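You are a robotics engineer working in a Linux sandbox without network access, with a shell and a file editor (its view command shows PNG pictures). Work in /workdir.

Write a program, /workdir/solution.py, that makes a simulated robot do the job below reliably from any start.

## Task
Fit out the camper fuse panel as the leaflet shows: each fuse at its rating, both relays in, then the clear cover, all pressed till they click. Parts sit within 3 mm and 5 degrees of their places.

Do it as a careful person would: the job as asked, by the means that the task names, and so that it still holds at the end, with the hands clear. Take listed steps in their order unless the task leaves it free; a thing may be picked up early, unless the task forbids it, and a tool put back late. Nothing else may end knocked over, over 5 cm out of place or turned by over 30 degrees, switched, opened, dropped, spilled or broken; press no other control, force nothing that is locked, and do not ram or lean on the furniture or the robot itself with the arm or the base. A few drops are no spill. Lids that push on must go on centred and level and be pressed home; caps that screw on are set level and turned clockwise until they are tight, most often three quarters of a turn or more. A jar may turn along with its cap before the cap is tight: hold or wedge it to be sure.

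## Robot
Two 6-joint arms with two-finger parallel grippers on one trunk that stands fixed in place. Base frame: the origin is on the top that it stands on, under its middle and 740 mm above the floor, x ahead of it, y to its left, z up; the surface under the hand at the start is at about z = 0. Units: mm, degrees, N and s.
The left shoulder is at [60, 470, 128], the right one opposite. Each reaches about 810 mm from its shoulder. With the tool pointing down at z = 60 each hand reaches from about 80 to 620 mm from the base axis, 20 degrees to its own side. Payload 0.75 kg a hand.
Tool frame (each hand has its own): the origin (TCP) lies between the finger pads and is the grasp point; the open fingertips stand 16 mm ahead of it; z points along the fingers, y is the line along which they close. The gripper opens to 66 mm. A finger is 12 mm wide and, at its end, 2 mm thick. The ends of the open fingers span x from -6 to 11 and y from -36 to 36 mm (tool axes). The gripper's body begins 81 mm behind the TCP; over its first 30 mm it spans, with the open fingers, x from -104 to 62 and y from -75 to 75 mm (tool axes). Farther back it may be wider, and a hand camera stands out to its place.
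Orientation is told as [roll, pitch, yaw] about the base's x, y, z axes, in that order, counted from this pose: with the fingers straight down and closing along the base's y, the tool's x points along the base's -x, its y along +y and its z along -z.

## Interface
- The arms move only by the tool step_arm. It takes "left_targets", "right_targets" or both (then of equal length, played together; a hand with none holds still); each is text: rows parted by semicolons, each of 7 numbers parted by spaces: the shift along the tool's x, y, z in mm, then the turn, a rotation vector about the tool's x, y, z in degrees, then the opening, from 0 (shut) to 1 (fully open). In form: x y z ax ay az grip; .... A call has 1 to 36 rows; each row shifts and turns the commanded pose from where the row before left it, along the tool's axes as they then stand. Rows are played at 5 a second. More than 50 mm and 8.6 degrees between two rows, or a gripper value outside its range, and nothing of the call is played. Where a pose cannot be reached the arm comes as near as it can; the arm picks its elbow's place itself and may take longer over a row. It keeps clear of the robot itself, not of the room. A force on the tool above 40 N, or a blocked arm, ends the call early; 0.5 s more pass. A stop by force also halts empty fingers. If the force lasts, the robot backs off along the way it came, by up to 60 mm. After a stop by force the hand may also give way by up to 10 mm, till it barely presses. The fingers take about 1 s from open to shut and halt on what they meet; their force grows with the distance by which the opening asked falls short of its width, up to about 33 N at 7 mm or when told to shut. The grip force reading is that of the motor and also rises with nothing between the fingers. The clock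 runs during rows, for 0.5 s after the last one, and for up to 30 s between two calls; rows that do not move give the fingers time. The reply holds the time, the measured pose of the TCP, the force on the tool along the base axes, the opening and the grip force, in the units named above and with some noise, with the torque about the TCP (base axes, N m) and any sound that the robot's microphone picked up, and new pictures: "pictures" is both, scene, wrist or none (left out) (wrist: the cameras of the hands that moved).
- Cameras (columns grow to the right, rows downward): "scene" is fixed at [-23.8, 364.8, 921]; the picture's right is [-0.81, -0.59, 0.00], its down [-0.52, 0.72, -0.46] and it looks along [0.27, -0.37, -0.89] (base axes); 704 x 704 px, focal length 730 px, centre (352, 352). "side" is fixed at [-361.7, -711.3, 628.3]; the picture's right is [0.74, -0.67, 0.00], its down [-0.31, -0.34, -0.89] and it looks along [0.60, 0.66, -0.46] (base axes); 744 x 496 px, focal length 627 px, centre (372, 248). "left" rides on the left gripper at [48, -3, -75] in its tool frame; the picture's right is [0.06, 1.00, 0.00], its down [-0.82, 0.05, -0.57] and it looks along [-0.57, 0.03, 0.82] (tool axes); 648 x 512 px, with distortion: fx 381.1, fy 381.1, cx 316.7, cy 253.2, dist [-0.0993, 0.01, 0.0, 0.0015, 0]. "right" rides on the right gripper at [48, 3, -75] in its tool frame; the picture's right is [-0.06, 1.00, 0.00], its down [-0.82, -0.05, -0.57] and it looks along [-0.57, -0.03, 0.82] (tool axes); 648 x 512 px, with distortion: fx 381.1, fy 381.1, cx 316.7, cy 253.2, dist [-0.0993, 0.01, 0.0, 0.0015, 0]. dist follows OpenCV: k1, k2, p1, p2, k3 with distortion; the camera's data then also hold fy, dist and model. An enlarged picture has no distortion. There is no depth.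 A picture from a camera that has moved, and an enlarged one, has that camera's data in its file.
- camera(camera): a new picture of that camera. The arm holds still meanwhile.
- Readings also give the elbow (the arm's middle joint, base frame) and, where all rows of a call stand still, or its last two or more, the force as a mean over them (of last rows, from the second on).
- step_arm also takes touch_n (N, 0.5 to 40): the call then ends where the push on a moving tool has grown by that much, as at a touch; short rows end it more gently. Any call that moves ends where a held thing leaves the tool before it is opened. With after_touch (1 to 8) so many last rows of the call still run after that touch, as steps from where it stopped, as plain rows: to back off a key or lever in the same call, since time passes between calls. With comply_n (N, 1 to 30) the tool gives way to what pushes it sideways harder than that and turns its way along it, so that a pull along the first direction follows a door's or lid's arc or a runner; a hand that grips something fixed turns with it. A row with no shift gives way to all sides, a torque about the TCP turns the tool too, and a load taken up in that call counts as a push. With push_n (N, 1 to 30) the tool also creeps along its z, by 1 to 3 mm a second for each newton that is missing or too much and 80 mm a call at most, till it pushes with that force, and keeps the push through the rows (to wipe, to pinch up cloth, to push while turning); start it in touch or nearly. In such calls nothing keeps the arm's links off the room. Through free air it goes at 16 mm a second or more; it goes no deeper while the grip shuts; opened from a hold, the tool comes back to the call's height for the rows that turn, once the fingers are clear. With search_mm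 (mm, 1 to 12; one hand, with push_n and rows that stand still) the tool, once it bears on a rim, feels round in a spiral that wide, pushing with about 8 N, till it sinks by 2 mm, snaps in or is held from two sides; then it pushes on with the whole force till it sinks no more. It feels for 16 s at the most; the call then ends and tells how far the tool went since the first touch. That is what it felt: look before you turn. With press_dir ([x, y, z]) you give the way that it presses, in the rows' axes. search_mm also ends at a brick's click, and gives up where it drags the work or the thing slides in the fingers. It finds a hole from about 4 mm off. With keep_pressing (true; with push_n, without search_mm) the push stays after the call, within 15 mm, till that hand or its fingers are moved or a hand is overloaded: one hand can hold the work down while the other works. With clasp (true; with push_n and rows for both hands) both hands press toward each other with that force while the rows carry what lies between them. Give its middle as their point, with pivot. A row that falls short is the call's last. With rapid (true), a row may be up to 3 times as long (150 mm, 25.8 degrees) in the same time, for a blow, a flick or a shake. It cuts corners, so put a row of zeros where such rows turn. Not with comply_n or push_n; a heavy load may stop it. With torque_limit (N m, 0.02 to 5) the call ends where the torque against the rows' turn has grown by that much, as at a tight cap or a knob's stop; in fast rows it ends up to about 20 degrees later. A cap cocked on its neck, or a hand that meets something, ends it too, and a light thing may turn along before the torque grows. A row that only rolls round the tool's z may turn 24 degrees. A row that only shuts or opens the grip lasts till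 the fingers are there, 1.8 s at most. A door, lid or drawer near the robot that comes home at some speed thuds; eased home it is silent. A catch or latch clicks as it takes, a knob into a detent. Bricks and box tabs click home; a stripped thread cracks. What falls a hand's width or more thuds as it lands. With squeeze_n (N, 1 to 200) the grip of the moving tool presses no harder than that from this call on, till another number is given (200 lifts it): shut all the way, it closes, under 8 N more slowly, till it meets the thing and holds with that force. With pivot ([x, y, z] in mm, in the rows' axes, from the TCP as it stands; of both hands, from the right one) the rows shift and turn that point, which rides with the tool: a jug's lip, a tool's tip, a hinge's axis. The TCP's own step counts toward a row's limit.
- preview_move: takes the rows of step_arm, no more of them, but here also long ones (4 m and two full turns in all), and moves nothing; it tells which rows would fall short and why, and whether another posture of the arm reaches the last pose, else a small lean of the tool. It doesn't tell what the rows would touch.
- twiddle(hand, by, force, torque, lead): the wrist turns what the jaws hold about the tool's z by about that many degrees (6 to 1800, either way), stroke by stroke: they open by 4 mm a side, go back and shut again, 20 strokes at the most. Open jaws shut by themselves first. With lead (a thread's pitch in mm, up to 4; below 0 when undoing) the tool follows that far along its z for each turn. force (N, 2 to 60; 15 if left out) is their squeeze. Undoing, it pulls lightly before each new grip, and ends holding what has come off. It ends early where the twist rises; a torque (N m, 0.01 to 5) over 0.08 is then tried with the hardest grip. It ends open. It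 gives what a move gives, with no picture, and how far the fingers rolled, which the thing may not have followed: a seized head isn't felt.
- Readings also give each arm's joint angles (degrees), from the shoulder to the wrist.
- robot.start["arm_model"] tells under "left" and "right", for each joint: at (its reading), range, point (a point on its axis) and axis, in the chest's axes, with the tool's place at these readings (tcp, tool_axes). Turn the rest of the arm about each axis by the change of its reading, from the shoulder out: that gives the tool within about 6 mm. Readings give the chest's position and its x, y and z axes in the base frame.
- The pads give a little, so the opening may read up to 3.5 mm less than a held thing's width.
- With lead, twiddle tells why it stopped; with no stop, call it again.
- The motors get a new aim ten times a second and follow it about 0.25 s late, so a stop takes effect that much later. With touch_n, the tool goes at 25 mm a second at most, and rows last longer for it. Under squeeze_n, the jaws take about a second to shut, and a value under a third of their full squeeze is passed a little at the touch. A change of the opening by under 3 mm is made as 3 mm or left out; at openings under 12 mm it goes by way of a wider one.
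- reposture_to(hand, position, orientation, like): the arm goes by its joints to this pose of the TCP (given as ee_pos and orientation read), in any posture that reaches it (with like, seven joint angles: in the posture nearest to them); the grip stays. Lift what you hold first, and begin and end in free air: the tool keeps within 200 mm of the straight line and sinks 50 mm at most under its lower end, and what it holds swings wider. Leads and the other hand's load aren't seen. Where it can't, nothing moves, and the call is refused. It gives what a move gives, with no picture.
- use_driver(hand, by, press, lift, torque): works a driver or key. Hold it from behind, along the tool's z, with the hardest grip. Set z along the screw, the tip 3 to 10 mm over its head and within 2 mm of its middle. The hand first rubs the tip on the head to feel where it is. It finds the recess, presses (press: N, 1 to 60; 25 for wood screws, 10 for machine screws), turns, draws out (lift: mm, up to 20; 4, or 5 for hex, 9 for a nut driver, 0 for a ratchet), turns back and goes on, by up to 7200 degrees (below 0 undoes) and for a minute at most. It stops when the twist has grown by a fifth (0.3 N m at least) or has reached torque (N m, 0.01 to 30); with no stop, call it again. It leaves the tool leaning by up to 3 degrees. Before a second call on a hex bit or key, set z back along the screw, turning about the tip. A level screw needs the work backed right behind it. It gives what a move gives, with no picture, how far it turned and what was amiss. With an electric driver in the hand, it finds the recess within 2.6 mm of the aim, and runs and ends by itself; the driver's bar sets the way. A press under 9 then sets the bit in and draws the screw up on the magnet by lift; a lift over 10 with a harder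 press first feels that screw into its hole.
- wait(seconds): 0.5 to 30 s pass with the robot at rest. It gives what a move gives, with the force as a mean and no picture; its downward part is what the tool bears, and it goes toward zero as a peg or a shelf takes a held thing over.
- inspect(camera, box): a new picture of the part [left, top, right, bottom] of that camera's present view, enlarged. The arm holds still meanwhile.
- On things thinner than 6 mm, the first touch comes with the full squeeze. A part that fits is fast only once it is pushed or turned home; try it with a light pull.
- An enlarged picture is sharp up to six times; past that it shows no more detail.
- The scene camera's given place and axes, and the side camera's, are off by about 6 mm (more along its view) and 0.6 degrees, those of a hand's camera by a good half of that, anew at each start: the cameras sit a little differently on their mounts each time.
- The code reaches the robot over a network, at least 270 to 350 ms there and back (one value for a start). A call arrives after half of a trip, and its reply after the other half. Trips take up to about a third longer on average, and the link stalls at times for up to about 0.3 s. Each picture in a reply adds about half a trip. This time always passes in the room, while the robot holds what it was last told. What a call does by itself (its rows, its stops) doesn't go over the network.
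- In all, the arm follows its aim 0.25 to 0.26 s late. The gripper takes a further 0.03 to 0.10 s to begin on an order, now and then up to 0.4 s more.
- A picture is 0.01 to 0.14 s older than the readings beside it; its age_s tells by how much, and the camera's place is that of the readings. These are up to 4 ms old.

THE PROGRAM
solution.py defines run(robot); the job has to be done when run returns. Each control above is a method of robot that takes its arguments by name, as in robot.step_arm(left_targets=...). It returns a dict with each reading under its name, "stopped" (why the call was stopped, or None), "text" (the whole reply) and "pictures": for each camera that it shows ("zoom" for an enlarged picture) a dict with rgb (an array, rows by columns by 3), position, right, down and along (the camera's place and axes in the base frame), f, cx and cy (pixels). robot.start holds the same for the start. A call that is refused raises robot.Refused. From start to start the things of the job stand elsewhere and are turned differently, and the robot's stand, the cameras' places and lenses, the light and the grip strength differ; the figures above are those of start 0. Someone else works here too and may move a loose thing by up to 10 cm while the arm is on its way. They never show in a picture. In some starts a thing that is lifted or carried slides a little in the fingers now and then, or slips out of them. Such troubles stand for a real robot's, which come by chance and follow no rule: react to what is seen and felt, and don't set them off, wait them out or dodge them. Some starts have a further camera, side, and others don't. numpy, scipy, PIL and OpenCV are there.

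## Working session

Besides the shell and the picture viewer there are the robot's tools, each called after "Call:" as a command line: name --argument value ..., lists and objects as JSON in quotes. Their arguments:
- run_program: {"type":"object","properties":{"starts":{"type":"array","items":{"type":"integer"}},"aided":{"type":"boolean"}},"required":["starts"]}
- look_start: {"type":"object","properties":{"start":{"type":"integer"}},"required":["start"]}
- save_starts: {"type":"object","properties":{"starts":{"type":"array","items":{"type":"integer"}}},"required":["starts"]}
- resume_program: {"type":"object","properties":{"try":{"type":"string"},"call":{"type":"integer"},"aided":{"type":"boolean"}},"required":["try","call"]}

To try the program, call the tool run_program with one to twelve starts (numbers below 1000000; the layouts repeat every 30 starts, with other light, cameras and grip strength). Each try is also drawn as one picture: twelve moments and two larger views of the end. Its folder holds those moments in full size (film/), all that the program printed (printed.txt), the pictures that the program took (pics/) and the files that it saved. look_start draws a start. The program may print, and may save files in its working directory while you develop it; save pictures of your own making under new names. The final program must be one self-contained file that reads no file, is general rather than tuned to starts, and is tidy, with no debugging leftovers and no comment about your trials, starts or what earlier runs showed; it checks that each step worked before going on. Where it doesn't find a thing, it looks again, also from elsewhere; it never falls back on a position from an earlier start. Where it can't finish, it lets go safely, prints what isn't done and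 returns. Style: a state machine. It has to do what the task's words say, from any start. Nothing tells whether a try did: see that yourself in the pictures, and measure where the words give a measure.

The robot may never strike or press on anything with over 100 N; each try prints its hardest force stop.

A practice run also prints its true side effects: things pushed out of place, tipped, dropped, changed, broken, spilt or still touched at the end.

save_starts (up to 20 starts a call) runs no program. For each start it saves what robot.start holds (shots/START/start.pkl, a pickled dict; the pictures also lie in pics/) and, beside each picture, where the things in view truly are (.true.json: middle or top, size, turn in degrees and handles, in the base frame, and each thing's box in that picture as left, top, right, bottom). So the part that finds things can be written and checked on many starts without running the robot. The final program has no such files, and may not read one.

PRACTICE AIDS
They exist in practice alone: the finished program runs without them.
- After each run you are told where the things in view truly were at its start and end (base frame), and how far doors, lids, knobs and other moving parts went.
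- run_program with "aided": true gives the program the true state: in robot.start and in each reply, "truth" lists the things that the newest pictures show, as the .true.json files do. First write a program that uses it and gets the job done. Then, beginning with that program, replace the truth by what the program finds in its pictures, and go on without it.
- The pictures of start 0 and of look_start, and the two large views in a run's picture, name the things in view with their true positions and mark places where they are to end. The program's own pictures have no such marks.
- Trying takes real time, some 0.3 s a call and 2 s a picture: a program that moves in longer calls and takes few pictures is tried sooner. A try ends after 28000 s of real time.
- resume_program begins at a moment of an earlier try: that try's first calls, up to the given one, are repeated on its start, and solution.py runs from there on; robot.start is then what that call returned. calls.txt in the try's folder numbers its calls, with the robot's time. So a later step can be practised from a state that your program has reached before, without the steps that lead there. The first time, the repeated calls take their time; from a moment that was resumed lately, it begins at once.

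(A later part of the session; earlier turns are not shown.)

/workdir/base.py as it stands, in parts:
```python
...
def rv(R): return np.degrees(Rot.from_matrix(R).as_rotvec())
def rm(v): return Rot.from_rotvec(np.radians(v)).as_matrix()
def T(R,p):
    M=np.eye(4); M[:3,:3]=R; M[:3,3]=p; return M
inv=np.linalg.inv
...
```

```bash
cd /workdir; ls runs/005_start5; grep -v "^{" runs/005_start5/printed.txt | awk '/^ax/{printf "%s", $0; next}{print}' | sed 's/right t [0-9.]* //; s/w 6[56].[0-9]//' | cut -c1-190
```

```text
calls.txt
film
film.png
log.pkl
pics
printed.txt
solution.py
/workdir/runs/005_start5 ['.link', 'solution.py', 'printed.txt', 'pics']
park left t 2.3 err [ 2.5 -2.7 -1.7] [-0.4 -0.   0.2] F [6.1, -5.3, 4.6]  
a err [ 1.6 -5.7  2.1] [-0.3  0.  -0.2] F [-5.3, -7.7, -1.9]  
same err [ 1.7 -4.5  1.8] [-0.2  0.  -0.2] F [-5.6, -8.1, -1.4]  
same err [ 1.8 -4.2  2. ] [-0.2 -0.1 -0.2] F [-5.1, -6.1, -1.3]  
same err [ 1.9 -4.   2. ] [-0.2 -0.1 -0.2] F [-4.0, -6.7, -0.6]  
ax0 1 err [ 0.9 -4.   2.1] [-0.1 -0.1 -0.2] F [-4.6, -6.1, -1.0]        [331.9, -144.0, 162.1] [50.3, 13.5, 0.0, 84.9, -0.1, 81.6, 50.4]
ax0 1 err [ 0.  -3.7  1.6] [-0.2 -0.1 -0.2] F [-5.5, -7.2, 0.1]        [332.0, -143.7, 161.6] [50.3, 13.6, 0.0, 84.9, -0.1, 81.6, 50.4]
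ax0 1 err [ 0.3 -2.3  1.2] [-0.1 -0.1 -0.2] F [-7.2, -6.8, -3.2]        [333.3, -142.3, 161.2] [50.2, 13.9, 0.0, 84.5, -0.1, 81.6, 50.4]
ax0 1 err [-0.5 -2.1  1.3] [-0.1 -0.1 -0.2] F [-6.5, -7.1, -2.1]        [333.5, -142.1, 161.3] [50.2, 13.9, 0.0, 84.5, -0.1, 81.6, 50.4]
ax0 1 err [-0.8 -1.5  1.3] [-0.1 -0.2 -0.2] F [-6.5, -7.2, -2.3]        [334.2, -141.5, 161.3] [50.2, 14.1, 0.0, 84.3, -0.1, 81.6, 50.4]
ax0 1 err [-1.3 -0.5  1. ] [-0.  -0.2 -0.2] F [-6.7, -7.4, -2.8]        [334.7, -140.5, 161.0] [50.2, 14.3, 0.0, 84.0, -0.1, 81.6, 50.4]
ax0 -1 err [ 0.4 -0.4  1.8] [ 0.1 -0.3 -0.2] F [-7.9, -7.9, -4.2]        [335.4, -140.4, 161.8] [50.2, 14.3, 0.0, 83.8, -0.1, 81.6, 50.4]
ax0 -1 err [ 1.5 -0.3  1.9] [ 0.1 -0.3 -0.2] F [-2.1, -2.8, 0.2]        [335.5, -140.3, 161.9] [50.2, 14.3, 0.0, 83.8, -0.1, 81.6, 50.4]
ax0 -1 err [ 2.5 -0.3  1.8] [ 0.1 -0.3 -0.2] F [0.2, -0.3, 0.0]        [335.5, -140.3, 161.8] [50.2, 14.3, 0.0, 83.8, -0.1, 81.6, 50.4]
ax0 -1 err [3.1 0.  1.7] [ 0.1 -0.3 -0.2] F [0.6, -0.2, 1.3]        [335.1, -140.0, 161.7] [50.3, 14.3, 0.0, 83.8, -0.1, 81.7, 50.5]
ax0 -1 err [3.2 0.7 1.5] [-0.  -0.2 -0.2] F [1.5, 0.2, 2.0]        [334.2, -139.3, 161.5] [50.4, 14.4, 0.0, 83.8, -0.1, 81.7, 50.6]
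ax0 -1 err [2.5 1.1 0.4] [-0.1 -0.1 -0.2] F [3.7, 4.6, 3.3]        [332.5, -138.9, 160.4] [50.6, 14.4, 0.0, 84.0, -0.1, 81.7, 50.7]
ax0 -1 err [ 2.   0.3 -1.6] [-0.4  0.1 -0.2] F [3.8, 3.7, 2.4]        [331.0, -139.7, 158.4] [50.7, 14.4, 0.0, 84.4, -0.1, 81.6, 50.8]
ax0 -1 err [ 2.1  0.4 -2.4] [-0.5  0.2 -0.2] F [4.1, 4.1, 3.6]        [330.1, -139.6, 157.6] [50.8, 14.4, 0.0, 84.6, -0.1, 81.6, 50.9]
ax0 -1 err [ 2.7  0.1 -2.9] [-0.5  0.2 -0.1] F [5.8, 6.0, 2.6]        [329.7, -139.9, 157.1] [50.8, 14.3, 0.0, 84.7, -0.1, 81.5, 50.9]
ax0 1 err [ 1.7  0.  -3. ] [-0.5  0.2 -0.1] F [2.3, 2.1, 1.3]        [329.7, -140.0, 157.0] [50.8, 14.3, 0.0, 84.7, -0.1, 81.5, 50.9]
ax0 1 err [ 0.7  0.  -3. ] [-0.5  0.2 -0.1] F [2.8, 2.1, 0.8]        [329.7, -140.0, 157.0] [50.8, 14.3, 0.0, 84.7, -0.1, 81.5, 50.9]
ax0 1 err [-0.4  0.1 -3. ] [-0.5  0.2 -0.1] F [-1.6, -2.5, -1.1]        [329.6, -139.9, 157.0] [50.8, 14.3, 0.0, 84.7, -0.1, 81.5, 50.9]
ax1 1 err [-0.2 -0.8 -2.8] [-0.5  0.2 -0.1] F [-4.4, -5.5, -3.4]        [329.8, -139.8, 157.2] [50.8, 14.3, 0.0, 84.7, -0.1, 81.5, 50.9]
ax1 1 err [-0.1 -1.6 -2.5] [-0.5  0.2 -0.1] F [-4.4, -4.6, -3.2]        [329.9, -139.6, 157.5] [50.8, 14.3, 0.0, 84.6, -0.1, 81.5, 50.9]
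ax1 1 err [ 0.4 -1.9 -1.4] [-0.3  0.  -0.2] F [-4.6, -6.6, -3.7]        [330.4, -138.9, 158.6] [50.8, 14.3, 0.0, 84.4, -0.1, 81.5, 51.0]
ax1 1 err [ 0.  -1.9 -0.9] [-0.2  0.  -0.1] F [-5.2, -6.8, -3.8]        [330.0, -137.9, 159.1] [51.0, 14.3, 0.0, 84.3, -0.1, 81.5, 51.1]
ax1 1 err [ 0.7 -1.7  1. ] [-0.  -0.2 -0.1] F [-4.5, -7.3, -4.0]        [330.7, -136.7, 161.0] [51.0, 14.4, 0.0, 83.9, -0.1, 81.7, 51.1]
ax1 1 err [ 0.4 -2.   1.6] [ 0.1 -0.2 -0.1] F [-6.5, -8.4, -3.0]        [330.4, -136.0, 161.6] [51.1, 14.4, 0.0, 83.8, -0.1, 81.7, 51.2]
ax1 -1 err [ 0.4 -0.9  1.7] [ 0.1 -0.2 -0.1] F [-6.3, -7.8, -3.2]        [330.4, -135.9, 161.7] [51.1, 14.4, 0.0, 83.7, -0.1, 81.7, 51.2]
ax1 -1 err [0.5 0.2 1.8] [ 0.1 -0.3 -0.1] F [-2.8, -3.4, -0.9]        [330.5, -135.8, 161.8] [51.1, 14.4, 0.0, 83.7, -0.1, 81.7, 51.2]
ax1 -1 err [0.5 1.2 1.8] [ 0.1 -0.2 -0.1] F [-0.9, -0.2, 0.7]        [330.5, -135.8, 161.8] [51.1, 14.4, 0.0, 83.7, -0.1, 81.7, 51.2]
ax1 -1 err [1.  1.7 1.6] [-0.  -0.2 -0.2] F [2.3, 3.7, 2.5]        [331.0, -136.3, 161.6] [51.0, 14.4, 0.0, 83.7, -0.1, 81.8, 51.2]
ax1 -1 err [ 0.8  0.5 -0.5] [-0.3  0.1 -0.2] F [3.4, 4.2, 2.7]        [330.8, -138.5, 159.5] [50.8, 14.4, 0.0, 84.1, -0.1, 81.8, 51.0]
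ax1 -1 err [-0.1  0.3 -2.2] [-0.5  0.2 -0.2] F [4.5, 5.7, 3.9]        [329.9, -139.7, 157.8] [50.8, 14.4, 0.0, 84.5, -0.1, 81.7, 51.0]
ax1 -1 err [-0.1  1.2 -2.3] [-0.5  0.3 -0.2] F [3.4, 5.4, 3.4]        [329.9, -139.8, 157.7] [50.8, 14.4, 0.0, 84.5, -0.1, 81.7, 51.0]
ax1 -1 err [ 0.6  1.6 -2.4] [-0.6  0.3 -0.2] F [4.6, 6.6, 2.4]        [330.6, -140.4, 157.6] [50.7, 14.4, 0.0, 84.5, -0.1, 81.7, 50.9]
ax1 -1 err [ 1.   1.1 -3.9] [-0.7  0.4 -0.3] F [4.5, 6.1, 3.0]        [331.0, -141.9, 156.1] [50.5, 14.4, 0.0, 84.8, -0.1, 81.6, 50.7]
ax1 1 err [ 1.  0. -4.] [-0.7  0.4 -0.3] F [3.1, 4.6, 1.6]        [331.0, -142.0, 156.0] [50.5, 14.4, 0.0, 84.9, -0.1, 81.6, 50.7]
ax1 1 err [ 1.  -1.  -3.9] [-0.7  0.4 -0.3] F [-1.3, -1.1, -1.6]        [331.0, -142.0, 156.1] [50.5, 14.3, 0.0, 84.9, -0.1, 81.6, 50.7]
ax1 1 err [ 1.  -1.9 -3.8] [-0.7  0.4 -0.2] F [0.3, 0.4, 0.0]        [331.0, -141.9, 156.2] [50.5, 14.3, 0.0, 84.9, -0.1, 81.6, 50.7]
ax2 1 err [ 1.  -1.8 -4.6] [-0.7  0.4 -0.2] F [-0.9, -2.1, -2.0]        [331.0, -141.8, 156.4] [50.5, 14.3, 0.0, 84.8, -0.1, 81.6, 50.7]
ax2 1 err [ 1.  -1.7 -5.4] [-0.6  0.3 -0.2] F [-1.0, -2.2, -2.5]        [331.0, -141.7, 156.6] [50.5, 14.3, 0.0, 84.8, -0.1, 81.6, 50.7]
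ax2 1 err [ 1.  -1.5 -5.9] [-0.6  0.3 -0.2] F [-4.3, -4.6, -4.7]        [331.0, -141.5, 157.1] [50.5, 14.3, 0.0, 84.7, -0.1, 81.7, 50.7]
ax2 1 err [ 1.4 -0.8 -4.2] [-0.5  0.2 -0.2] F [-3.6, -4.9, -4.7]        [331.4, -140.8, 159.8] [50.5, 14.3, 0.0, 84.2, -0.1, 82.1, 50.7]
ax2 1 err [ 1.5 -0.7 -4.4] [-0.5  0.3 -0.2] F [-4.0, -4.3, -4.9]        [331.5, -140.7, 160.6] [50.6, 14.3, 0.0, 84.0, -0.1, 82.2, 50.7]
ax2 1 err [ 2.1  0.  -3.4] [-0.4  0.1 -0.2] F [-4.2, -6.2, -4.1]        [332.1, -140.0, 162.6] [50.5, 14.3, 0.0, 83.6, -0.1, 82.5, 50.7]
ax2 -1 err [ 2.2  0.1 -2.1] [-0.4  0.1 -0.2] F [-2.7, -3.9, -2.7]        [332.2, -139.9, 162.9] [50.6, 14.3, 0.0, 83.6, -0.1, 82.5, 50.7]
ax2 -1 err [ 2.2  0.2 -1. ] [-0.4  0.1 -0.2] F [-2.3, -3.1, -0.4]        [332.2, -139.8, 163.0] [50.6, 14.3, 0.0, 83.6, -0.1, 82.5, 50.7]
ax2 -1 err [2.2 0.3 0. ] [-0.3  0.1 -0.2] F [0.4, -0.9, 1.6]        [332.2, -139.7, 163.0] [50.6, 14.3, 0.0, 83.6, -0.1, 82.5, 50.7]
ax2 -1 err [2.4 0.4 0.6] [-0.2  0.  -0.2] F [2.8, 4.5, 3.7]        [332.4, -139.6, 162.6] [50.6, 14.3, 0.0, 83.6, -0.1, 82.3, 50.7]
ax2 -1 err [1.8 0.3 0.4] [-0.3  0.1 -0.2] F [3.6, 4.7, 4.2]        [331.8, -139.7, 161.4] [50.6, 14.3, 0.0, 83.9, -0.1, 82.1, 50.7]
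ax2 -1 err [2.  0.7 0.9] [-0.2  0.  -0.2] F [3.1, 3.8, 3.5]        [332.0, -139.3, 160.9] [50.6, 14.3, 0.0, 84.0, -0.1, 81.9, 50.7]
ax2 -1 err [ 1.9  0.  -0.3] [-0.3  0.  -0.2] F [4.6, 4.3, 3.3]        [331.9, -140.0, 158.7] [50.6, 14.3, 0.0, 84.4, -0.1, 81.5, 50.7]
ax2 -1 err [1.7 0.  0.4] [-0.3  0.1 -0.2] F [3.8, 3.4, 3.3]        [331.7, -140.0, 158.4] [50.6, 14.3, 0.0, 84.5, -0.1, 81.5, 50.8]
ax2 -1 err [1.9 0.2 0.9] [-0.2  0.  -0.2] F [3.7, 3.8, 3.4]        [331.9, -139.8, 157.9] [50.6, 14.3, 0.0, 84.5, -0.1, 81.3, 50.8]
ax2 1 err [ 1.8  0.2 -0.3] [-0.2  0.  -0.2] F [0.8, 1.1, 1.8]        [331.8, -139.8, 157.7] [50.6, 14.3, 0.0, 84.6, -0.1, 81.3, 50.8]
ax2 1 err [ 1.7  0.2 -1.3] [-0.2  0.  -0.2] F [0.7, -1.1, 0.2]        [331.7, -139.8, 157.7] [50.6, 14.3, 0.0, 84.6, -0.1, 81.3, 50.8]
ax2 1 err [ 1.6  0.3 -2.3] [-0.2  0.  -0.2] F [-0.7, -1.7, -1.9]        [331.6, -139.7, 157.7] [50.6, 14.3, 0.0, 84.6, -0.1, 81.3, 50.8]
view err [-2.5  0.9  3.6] [-0.2  0.  -0.2] F [-6.7, -7.2, -2.4]  
view err [-0.8 -3.2  3.5] [-0.3  0.1 -0.2] F [-6.1, -10.2, 0.0]  
view err [ 1.8 -0.3 -7.5] [-1.1  0.8 -0.1] F [8.3, 8.0, 0.3]  
view err [ 1.3 -3.2  1.5] [-0.1 -0.5 -0.5] F [-4.3, -5.2, -0.9]  
view err [ 1.9 -1.8  2.4] [ 0.1 -0.6 -0.2] F [-7.2, -11.6, -1.7]  
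view err [  2.3   2.8 -10. ] [-0.9  0.5  0.2] F [5.1, 7.8, -1.7]  
```

```bash
cd /workdir; ls runs/005_start5/pics | tr '\n' ' '; cat > show.py <<'EOF'
import sys,cv2,numpy as np
def mosaic(ims,cols,out,w=None,labels=None):
    ims=[cv2.imread(i) if isinstance(i,str) else i for i in ims]
    if w: ims=[cv2.resize(i,None,fx=w/max(i.shape[:2]),fy=w/max(i.shape[:2]),interpolation=cv2.INTER_AREA) for i in ims]
    H=max(i.shape[0] for i in ims);W=max(i.shape[1] for i in ims)
    rows=(len(ims)+cols-1)//cols
    M=np.zeros((rows*H,cols*W,3),np.uint8)
    for k,i in enumerate(ims):
        M[k//cols*H:k//cols*H+i.shape[0],k%cols*W:k%cols*W+i.shape[1]]=i
        if labels: cv2.putText(M,str(labels[k]),(k%cols*W+4,k//cols*H+16),0,.55,(0,0,255),2)
    cv2.imwrite(out,M)
if __name__=='__main__':
    mosaic(sys.argv[3:],int(sys.argv[1]),'v/a.png',int(sys.argv[2]) or None,[f.split('/')[-1][:-4] for f in sys.argv[3:]])
EOF
cd runs/005_start5/pics; f=$(ls *.png | grep -v ^000 | sed -n '1,3p;4,6p;10,12p' | sed 's#^#runs/005_start5/pics/#'); cd /workdir; python3 show.py 3 0 $f
```

```text
000_left.json 000_left.png 000_right.json 000_right.png 000_scene.json 000_scene.png 000_side.json 000_side.png 072_right.json 072_right.png 073_zoom.json 073_zoom.png 074_zoom.json 074_zoom.png 075_right.json 075_right.png 077_zoom.json 077_zoom.png 078_zoom.json 078_zoom.png 079_right.json 079_right.png 080_zoom.json 080_zoom.png 081_zoom.json 081_zoom.png 082_right.json 082_right.png 084_zoom.json 084_zoom.png 085_zoom.json 085_zoom.png 086_right.json 086_right.png 087_zoom.json 087_zoom.png 088_zoom.json 088_zoom.png 089_right.json 089_right.png 091_zoom.json 091_zoom.png 092_zoom.json 092_zoom.png 
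```

View /workdir/v/a.png

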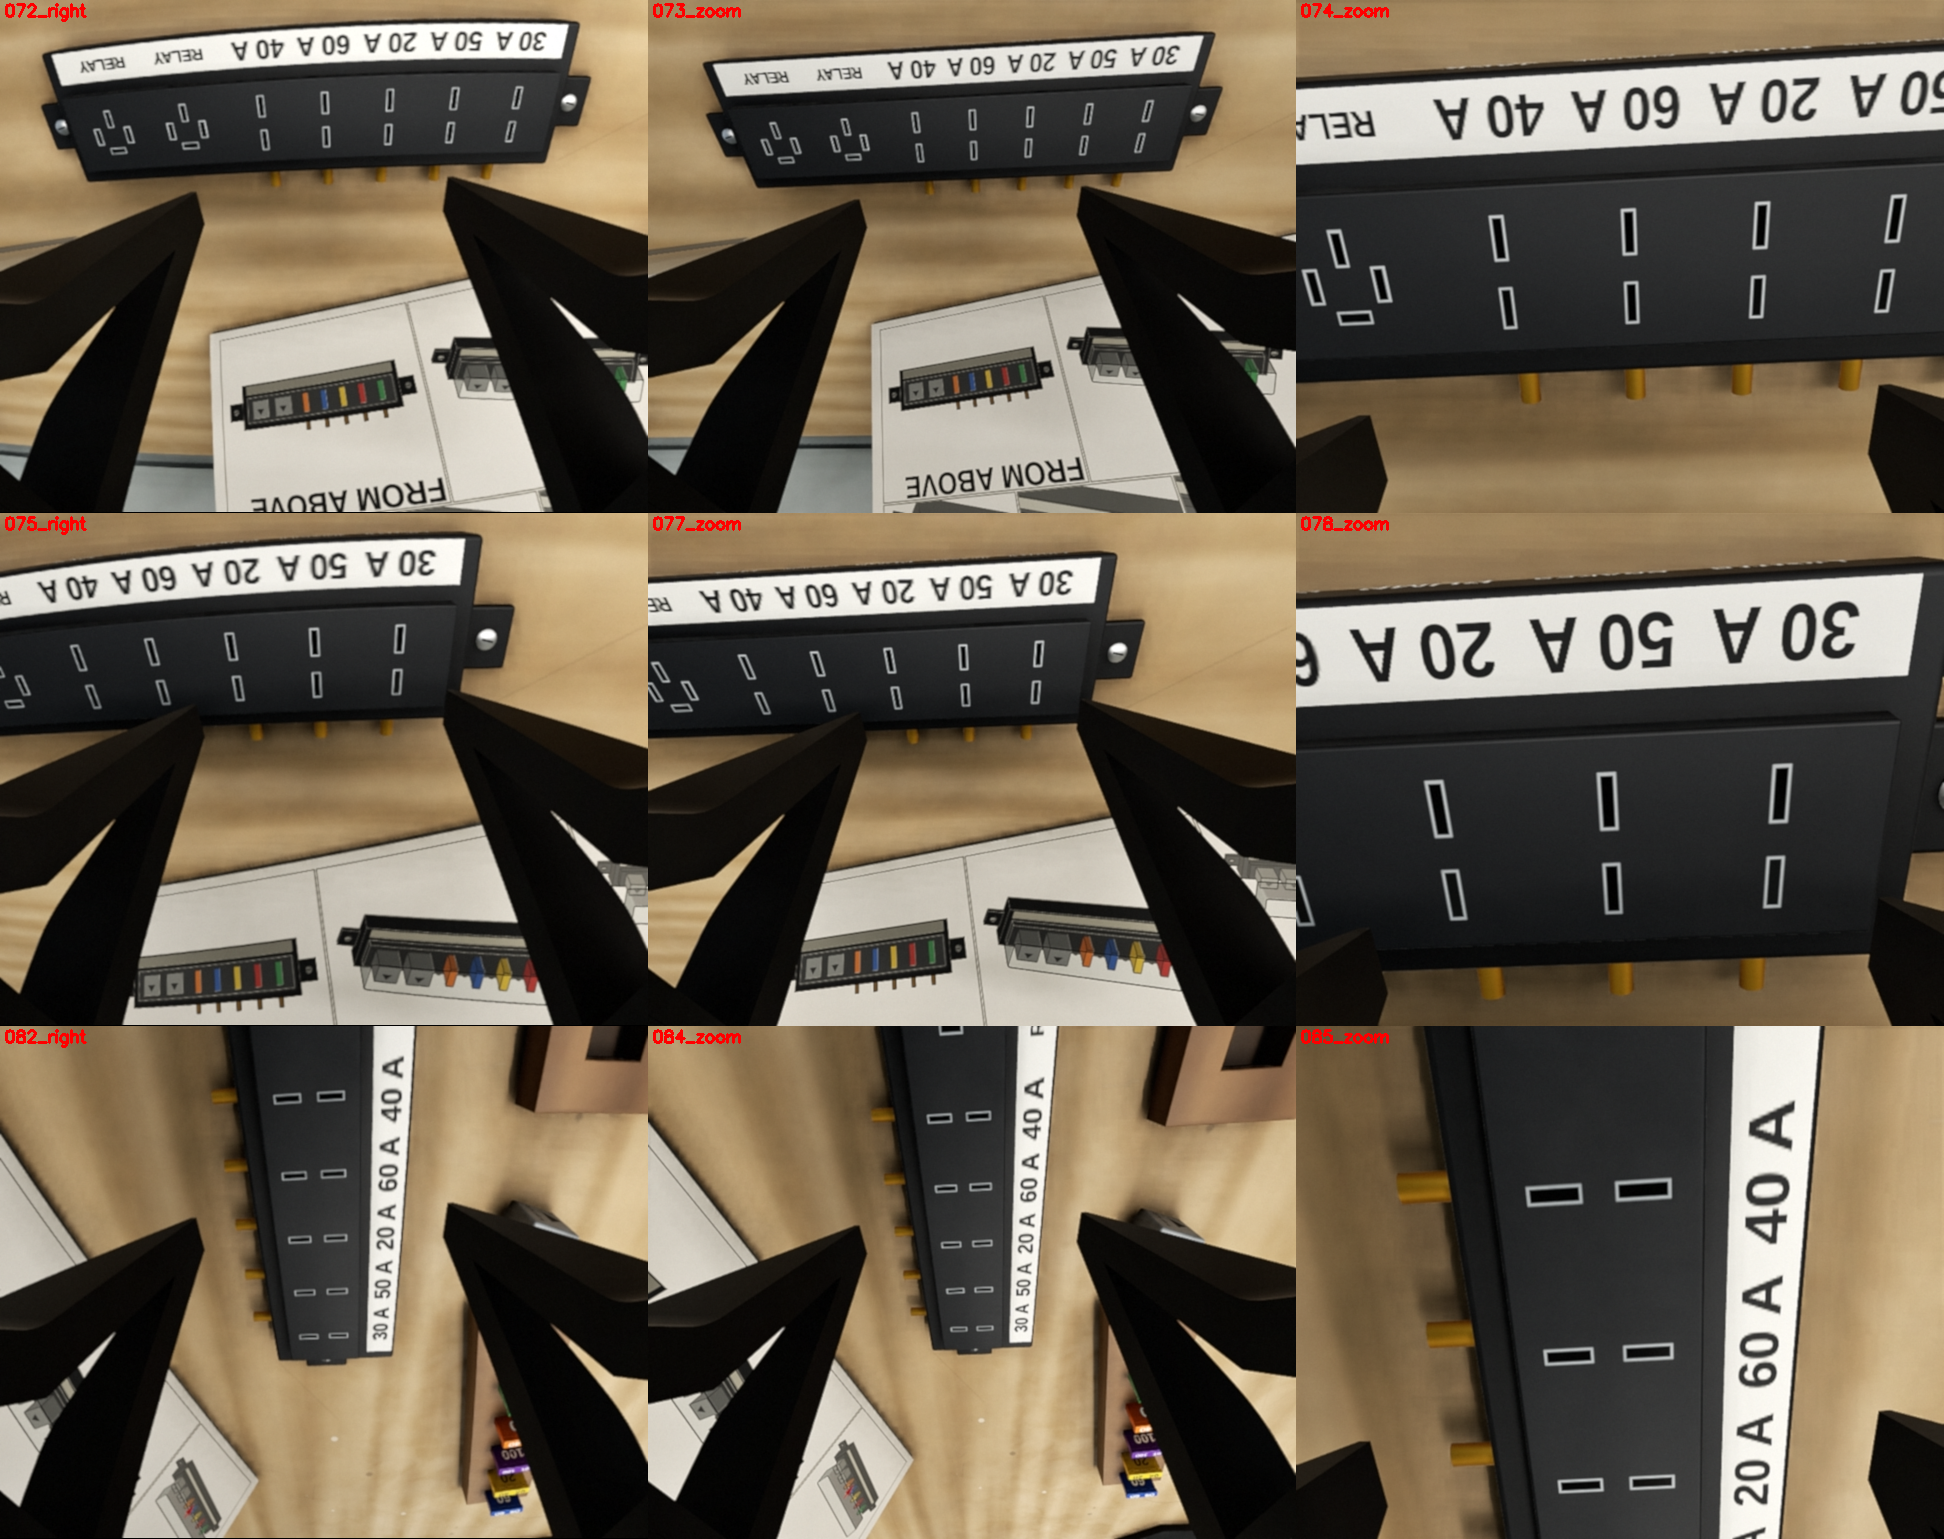

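```bash
cd /workdir; cat > m1.py <<'EOF'
import pickle,numpy as np,cv2
from base import *
L=pickle.load(open('runs/005_start5/log.pkl','rb'))
Z=[r['pictures']['zoom'] for t,r,c in L if 'zoom' in r.get('pictures',{})]
def slots(p):
    g=cv2.cvtColor(p['rgb'],cv2.COLOR_RGB2GRAY).astype(np.float32)
    th=cv2.morphologyEx(g,cv2.MORPH_TOPHAT,np.ones((25,25)))
    bg=g-th
    m=((th>55)&(bg<70)).astype(np.uint8)
    n,lab,st,c=cv2.connectedComponentsWithStats(m)
    out=[]
    for i in range(1,n):
        if st[i,4]<25 or st[i,4]>1200: continue
        ys,xs=np.nonzero(lab==i)
        (cx,cy),(w,h),a=cv2.minAreaRect(np.c_[xs,ys].astype(np.float32))
        w,h=max(w,h)+1,min(w,h)+1
        if not 1.8<w/h<4.5 or xs.min()==0 or ys.min()==0 or xs.max()==g.shape[1]-1: continue
        mm=cv2.dilate((lab==i).astype(np.uint8),np.ones((3,3)))>0
        ys,xs=np.nonzero(mm); ww=np.maximum(th[mm]-20,0)
        out.append((np.sum(xs*ww)/ww.sum(),np.sum(ys*ww)/ww.sum(),w,h))
    return np.array(out)
def back(p,uv,z):
    d=p['along']+np.outer((uv[:,0]-p['cx'])/p['f'],p['right'])+np.outer((uv[:,1]-p['cy'])/p['f'],p['down'])
    return p['position']+d*((z-p['position'][2])/d[:,2])[:,None]
if __name__=='__main__':
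  for k,p in enumerate(Z):
    s=slots(p); print(k,len(s),p['f'],p['cx'],p['cy'],p['rgb'].shape)
    if k in(0,2,6): 
        P=back(p,s[:,:2],28); o=np.argsort(-P[:,1]); print(np.c_[s,P[:,:2]][o].round(1))
EOF
python3 m1.py
```

```text
0 48 331.2 317.7 253.4 (513, 648, 3)
[[ 612.2  381.9   28.4   12.9  599.3  126.8]
 [ 590.5  355.2   13.     3.   557.3   90. ]
 [ 592.2  346.3   44.    12.   545.1   86.6]
 [ 469.   369.1   16.6    7.6  571.4  -13.3]
 [ 556.2   76.4   21.5    5.4  330.5  -16.7]
 [ 466.6  319.4   23.     9.   505.2  -28.1]
 [ 499.4  110.3   24.     8.8  345.1  -41.4]
 [ 491.5  142.6   22.1    8.5  362.2  -41.5]
 [ 444.6  265.4   18.     6.   448.6  -54.4]
 [ 457.1  184.4   51.6   23.9  386.5  -56.4]
 [ 399.5  475.7   71.2   28.1  796.5  -59.5]
 [ 448.4   58.9   14.     7.   319.2  -72.5]
 [ 440.1  113.1   23.1    8.9  344.5  -72.8]
 [ 435.3  145.2   21.9    8.7  361.7  -73. ]
 [ 367.9  470.6   15.5    5.7  779.2 -101.4]
 [ 387.4   62.5   14.     6.   318.9 -102.5]
 [ 369.9  395.2   14.     7.   608.5 -103.5]
 [ 381.6  116.2   22.     9.   344.2 -104.1]
 [ 379.9  147.6   20.4    8.6  361.2 -104.3]
 [ 358.9  471.9   14.     5.   782.3 -113.1]
 [ 352.3  398.1   15.     6.   612.5 -121. ]
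 [ 340.4  378.8   18.4    6.1  579.4 -132.2]
 [ 327.4   65.8   14.     6.   318.4 -132.4]
 [ 324.2  119.1   22.     9.   343.7 -135.3]
 [ 325.2  150.    21.     8.   360.6 -135.6]
 [ 335.2  400.6   14.     6.   616.  -138.4]
 [ 335.7  471.2   10.     5.   778.5 -143.2]
 [ 318.4  403.2   14.     7.   619.8 -155.6]
 [ 268.1   69.2   13.4    6.5  318.1 -162.2]
 [ 307.8  384.4   17.2    4.7  586.7 -163.9]
 [ 267.4  121.8   22.9    8.9  343.2 -166.4]
 [ 271.4  152.4   20.8    8.5  360.1 -166.6]
 [ 308.9  482.    20.1    9.9  809.8 -180.5]
 [ 216.2  142.    18.6    8.9  352.2 -197. ]
 [ 197.4  126.4   19.7    8.5  343.2 -205.3]
 [ 205.2  156.7   17.     8.   360.1 -205.4]
 [ 288.5  483.3   20.    10.8  812.5 -208.7]
 [ 186.7  143.4   19.3    8.7  351.9 -213.9]
 [ 195.8  195.5   36.9   17.9  384.  -217.7]
 [ 147.2  145.    19.3    8.6  351.4 -236.7]
 [ 268.9  493.8   43.4   13.3  846.8 -240.7]
 [ 126.8  129.8   20.1    8.3  342.5 -245.1]
 [ 138.   159.8   17.     8.   359.5 -245.2]
 [ 118.3  146.7   19.6    8.4  351.3 -253.7]
 [  70.6   71.2   23.     9.   312.7 -262.2]
 [  67.3  101.9   17.     5.   326.5 -271.1]
 [ 155.4  435.5   20.     6.   675.3 -345.9]
 [ 131.   508.9    9.     4.   893.2 -460.8]]
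1 20 760.7 317.9 539.6 (513, 648, 3)
2 30 331.2 317.7 253.4 (513, 648, 3)
[[ 5.448e+02  5.088e+02  1.000e+01  5.000e+00  7.577e+02  1.527e+02]
 [ 5.698e+02  3.319e+02  1.010e+02  2.850e+01  4.669e+02  7.450e+01]
 [ 4.910e+02  4.373e+02  1.790e+01  7.500e+00  5.952e+02  5.680e+01]
 [ 4.558e+02  2.921e+02  1.800e+01  7.000e+00  4.301e+02 -7.000e-01]
 [ 4.127e+02  4.394e+02  1.500e+01  7.000e+00  5.954e+02 -8.000e+00]
 [ 4.500e+02  5.130e+01  2.260e+01  8.600e+00  3.135e+02 -2.290e+01]
 [ 3.822e+02  4.359e+02  1.300e+01  6.000e+00  5.883e+02 -3.400e+01]
 [ 4.170e+02  6.920e+01  1.900e+01  9.000e+00  3.185e+02 -3.410e+01]
 [ 3.983e+02  7.030e+01  1.800e+01  8.000e+00  3.184e+02 -4.100e+01]
 [ 3.902e+02  1.401e+02  2.860e+01  1.100e+01  3.438e+02 -4.240e+01]
 [ 3.873e+02  1.789e+02  2.540e+01  1.040e+01  3.608e+02 -4.260e+01]
 [ 3.189e+02  7.460e+01  1.800e+01  9.000e+00  3.180e+02 -7.040e+01]
 [ 3.150e+02  1.435e+02  2.800e+01  1.100e+01  3.433e+02 -7.360e+01]
 [ 3.170e+02  1.812e+02  2.440e+01  1.030e+01  3.600e+02 -7.380e+01]
 [ 2.412e+02  7.870e+01  1.800e+01  9.000e+00  3.175e+02 -9.970e+01]
 [ 2.413e+02  1.468e+02  2.840e+01  1.070e+01  3.428e+02 -1.047e+02]
 [ 2.480e+02  1.843e+02  2.520e+01  1.020e+01  3.596e+02 -1.049e+02]
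 [ 1.650e+02  8.300e+01  1.850e+01  8.300e+00  3.171e+02 -1.289e+02]
 [ 1.690e+02  1.499e+02  2.900e+01  1.050e+01  3.422e+02 -1.355e+02]
 [ 1.803e+02  1.867e+02  2.590e+01  9.900e+00  3.589e+02 -1.358e+02]
 [ 2.455e+02  4.440e+02  2.300e+01  6.000e+00  5.964e+02 -1.511e+02]
 [ 9.030e+01  8.710e+01  1.930e+01  7.700e+00  3.167e+02 -1.580e+02]
 [ 1.851e+02  3.427e+02  2.500e+01  7.000e+00  4.636e+02 -1.648e+02]
 [ 9.830e+01  1.529e+02  3.070e+01  9.900e+00  3.416e+02 -1.662e+02]
 [ 1.140e+02  1.895e+02  2.710e+01  9.500e+00  3.584e+02 -1.664e+02]
 [ 2.094e+02  4.489e+02  2.200e+01  5.000e+00  6.036e+02 -1.846e+02]
 [ 4.140e+01  1.770e+02  2.540e+01  9.800e+00  3.506e+02 -1.964e+02]
 [ 1.180e+01  1.584e+02  2.730e+01  9.600e+00  3.416e+02 -2.046e+02]
 [ 3.300e+01  1.945e+02  2.280e+01  9.600e+00  3.586e+02 -2.049e+02]
 [ 2.300e+01  4.664e+02  2.200e+01  1.200e+01  6.290e+02 -3.707e+02]]
3 15 760.7 317.9 539.6 (513, 648, 3)
4 32 331.2 317.7 253.4 (513, 648, 3)
5 20 760.7 317.9 539.6 (513, 648, 3)
6 22 331.2 317.7 253.4 (513, 648, 3)
[[ 534.8  488.    21.     8.   126.6  261.5]
 [  23.1  466.5   22.    12.   685.7  178. ]
 [ 494.3  386.1   10.8    4.8  218.8   58.5]
 [  56.2  383.9   47.9   22.4  571.6   35. ]
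 [ 575.2  336.5   99.6   30.8  176.5    2. ]
 [ 190.5  324.    11.     3.   442.5  -26.8]
 [ 114.4  324.5   53.3   13.   495.2  -29.5]
 [ 336.7  301.8   18.     5.   341.8  -41.3]
 [ 310.2  302.6   18.     5.   359.   -41.6]
 [ 446.8  267.5   11.     4.   275.2  -65.1]
 [ 335.8  263.1   20.1    6.3  341.3  -72.5]
 [ 307.   264.4   19.     6.   358.4  -72.6]
 [ 119.2  229.3   16.     6.   460.4 -103.5]
 [ 334.2  216.9   21.     7.   341.  -103.7]
 [ 524.8  205.8   26.    10.6  240.7 -103.8]
 [ 302.6  218.4   21.     8.   358.1 -103.8]
 [ 332.3  160.3   23.     9.   340.7 -134.8]
 [ 297.3  162.1   24.     9.   357.7 -135. ]
 [ 384.1   89.7   14.     7.   317.  -164.4]
 [ 330.    89.6   26.3   11.1  340.3 -166. ]
 [ 291.    92.    27.    11.   357.2 -166.2]
 [ 395.9   58.7   19.4    9.5  312.7 -175.7]]
7 15 760.7 317.9 539.6 (513, 648, 3)
8 24 331.2 317.7 253.4 (513, 648, 3)
9 12 760.7 317.9 539.6 (513, 648, 3)
10 35 331.2 317.7 253.4 (513, 648, 3)
11 8 760.7 317.9 539.6 (513, 648, 3)
```

```bash
cd /workdir; cat > m2.py <<'EOF'
from m1 import *
from scipy.optimize import least_squares
from show import mosaic
# panel frame: X to the back, Y to the left, z=0 on the deck; origin at first fuse
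def model(q):
    b,r1,r2,a,c,d,e=q
    P=[(s*b,-30*i,0) for i in range(5) for s in(-1,1)]
    for y in(r1,r2): P+=[(e,y+a,0),(e,y-a,0),(c,y,0),(d,y,0)]
    return np.array(P,float)
q0=[8.15,-158,-196,8.2,-8.2,8.2,0]
def proj(p,M,P):
    X=P@M[:3,:3].T+M[:3,3]
    return np.c_[X[:,0]/X[:,2]*p['f']+p['cx'],X[:,1]/X[:,2]*p['f']+p['cy']]
def camT(p): return T(Rot.from_matrix(np.c_[p['right'],p['down'],p['along']]).as_matrix(),p['position'])
W=T(rm([0,0,-1.1]),[352.5,-43,33])
obs=[]
for k,p in enumerate(Z):
    s=slots(p)[:,:2]; M=inv(camT(p))@W
    best=None
    for dx in range(-8,9,2):
      for dy in range(-8,9,2):
        M2=M@T(np.eye(3),[dx,dy,0]); uv=proj(p,M2,model(q0)); D=np.linalg.norm(uv[:,None]-s[None],axis=2).min(1)
        sc=np.minimum(D,12*p['f']/331).sum()
        if best is None or sc<best[0]: best=(sc,M2)
    M=best[1]
    for th in(8,5,3):
        uv=proj(p,M,model(q0)); D=np.linalg.norm(uv[:,None]-s[None],axis=2); j=D.argmin(1); ok=D.min(1)<th*p['f']/331
        if ok.sum()<5: break
        f=lambda x:(proj(p,M@T(rm(x[:3]),x[3:]),model(q0)[ok])-s[j[ok]]).ravel()
        x=least_squares(lambda x:np.r_[f(x),x*.02],np.zeros(6),loss='soft_l1').x; M=M@T(rm(x[:3]),x[3:])
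    if ok.sum()>=6: obs.append((k,p,M,ok,s[j[ok]]))
def res(x):
    return np.concatenate([(proj(p,M@T(rm(x[7+6*i:10+6*i]),x[10+6*i:13+6*i]),model(x[:7])[ok])-s).ravel() for i,(k,p,M,ok,s) in enumerate(obs)])
o=least_squares(res,np.r_[q0,np.zeros(6*len(obs))],loss='soft_l1',f_scale=.3); x=o.x
print(x[:7].round(2),np.std(res(x)))
ims=[];V={}
for i,(k,p,M,ok,s) in enumerate(obs):
    M=M@T(rm(x[7+6*i:10+6*i]),x[10+6*i:13+6*i]); Wk=camT(p)@M; V[k]=M
    print(k,ok.sum(),Wk[:3,3].round(1),rv(Wk[:3,:3]).round(2))
pickle.dump((Z,V),open('v/pan5.pkl','wb'))
EOF
python3 m2.py
```

```text
[   8.15 -157.81 -196.52    8.24   -7.55    8.93    1.03] 0.12595628330538675
0 18 [351.4 -45.4  36.1] [ 0.73 -0.25 -0.74]
1 12 [351.5 -45.3  36.2] [ 0.8   0.27 -0.74]
2 13 [350.3 -43.6  33.6] [ 0.76 -0.06 -0.76]
3 6 [350.4 -43.4  33.5] [ 0.65  0.63 -0.76]
4 14 [352.3 -48.2  34.8] [ 0.64 -0.38 -0.74]
5 10 [352.7 -48.   34. ] [ 0.4  -0.19 -0.85]
6 10 [350.  -47.1  34. ] [-0.1  -0.15 -0.72]
7 6 [349.9 -47.   34.2] [-0.02 -0.22 -0.72]
8 6 [348.7 -44.   33.9] [-0.15 -0.54 -0.8 ]
9 6 [348.5 -43.9  34.1] [-0.26 -0.3  -0.74]
10 18 [349.1 -44.5  36.7] [ 0.99  0.14 -0.33]
11 7 [349.2 -44.3  36.9] [ 1.08  0.67 -0.33]
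```

```bash
cd /workdir; cat > m3.py <<'EOF'
import pickle,numpy as np,cv2,json
from base import *
Z,V=pickle.load(open('v/pan5.pkl','rb'))
def proj(p,M,P):
    X=P@M[:3,:3].T+M[:3,3]
    return np.c_[X[:,0]/X[:,2]*p['f']+p['cx'],X[:,1]/X[:,2]*p['f']+p['cy']]
def camT(p): return T(Rot.from_matrix(np.c_[p['right'],p['down'],p['along']]).as_matrix(),p['position'])
sc={k:np.array(v) for k,v in json.load(open('runs/004_start5/pics/005_zoom.json')).items()}; sc['rgb']=cv2.imread('runs/004_start5/pics/005_zoom.png')[...,::-1]
P=np.array([(8.15,0,0),(-8.15,0,0),(8.15,-120,0),(-8.15,-120,0),(8.93,-196.5,0),(-7.55,-196.5,0)])
uv=np.array([(186,383),(208,409),(426,249),(448,274),(570,169),(593,192)],float)
from scipy.optimize import least_squares
W=T(rm([0,0,-.8]),[350,-45,33]); M=inv(camT(sc))@W
x=least_squares(lambda x:(proj(sc,M@T(rm([0,0,x[0]]),x[1:]),P)-uv).ravel(),np.zeros(4)).x; M=M@T(rm([0,0,x[0]]),x[1:]); print(x)
Z.append(sc);V[12]=M; pickle.dump((Z,V),open('v/pan5b.pkl','wb'))
s=5;out=[]
for k in(0,10,12):
    Y,X=np.meshgrid(np.arange(60,-260,-1/s),np.arange(45,-60,-1/s))
    uv=proj(Z[k],V[k],np.c_[X.ravel(),Y.ravel(),0*X.ravel()]).astype(np.float32).reshape(*X.shape,2)
    im=cv2.remap(Z[k]['rgb'][...,::-1].copy(),uv,None,cv2.INTER_CUBIC); im=(255*(im/255)**.5).astype(np.uint8)
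    for y in range(60,-260,-20): cv2.line(im,((60-y)*s,0),((60-y)*s,12),(0,0,255)); cv2.putText(im,str(y),((60-y)*s,24),0,.4,(0,0,255))
    for x in range(40,-60,-10): cv2.line(im,(0,(45-x)*s),(12,(45-x)*s),(0,0,255)); cv2.putText(im,str(x),(14,(45-x)*s),0,.4,(0,0,255))
    out.append(im)
cv2.imwrite('v/a.png',np.vstack(out))
EOF
python3 m3.py
```

```text
[  0.52033961 -10.56805959   8.25693085  47.37198515]
```

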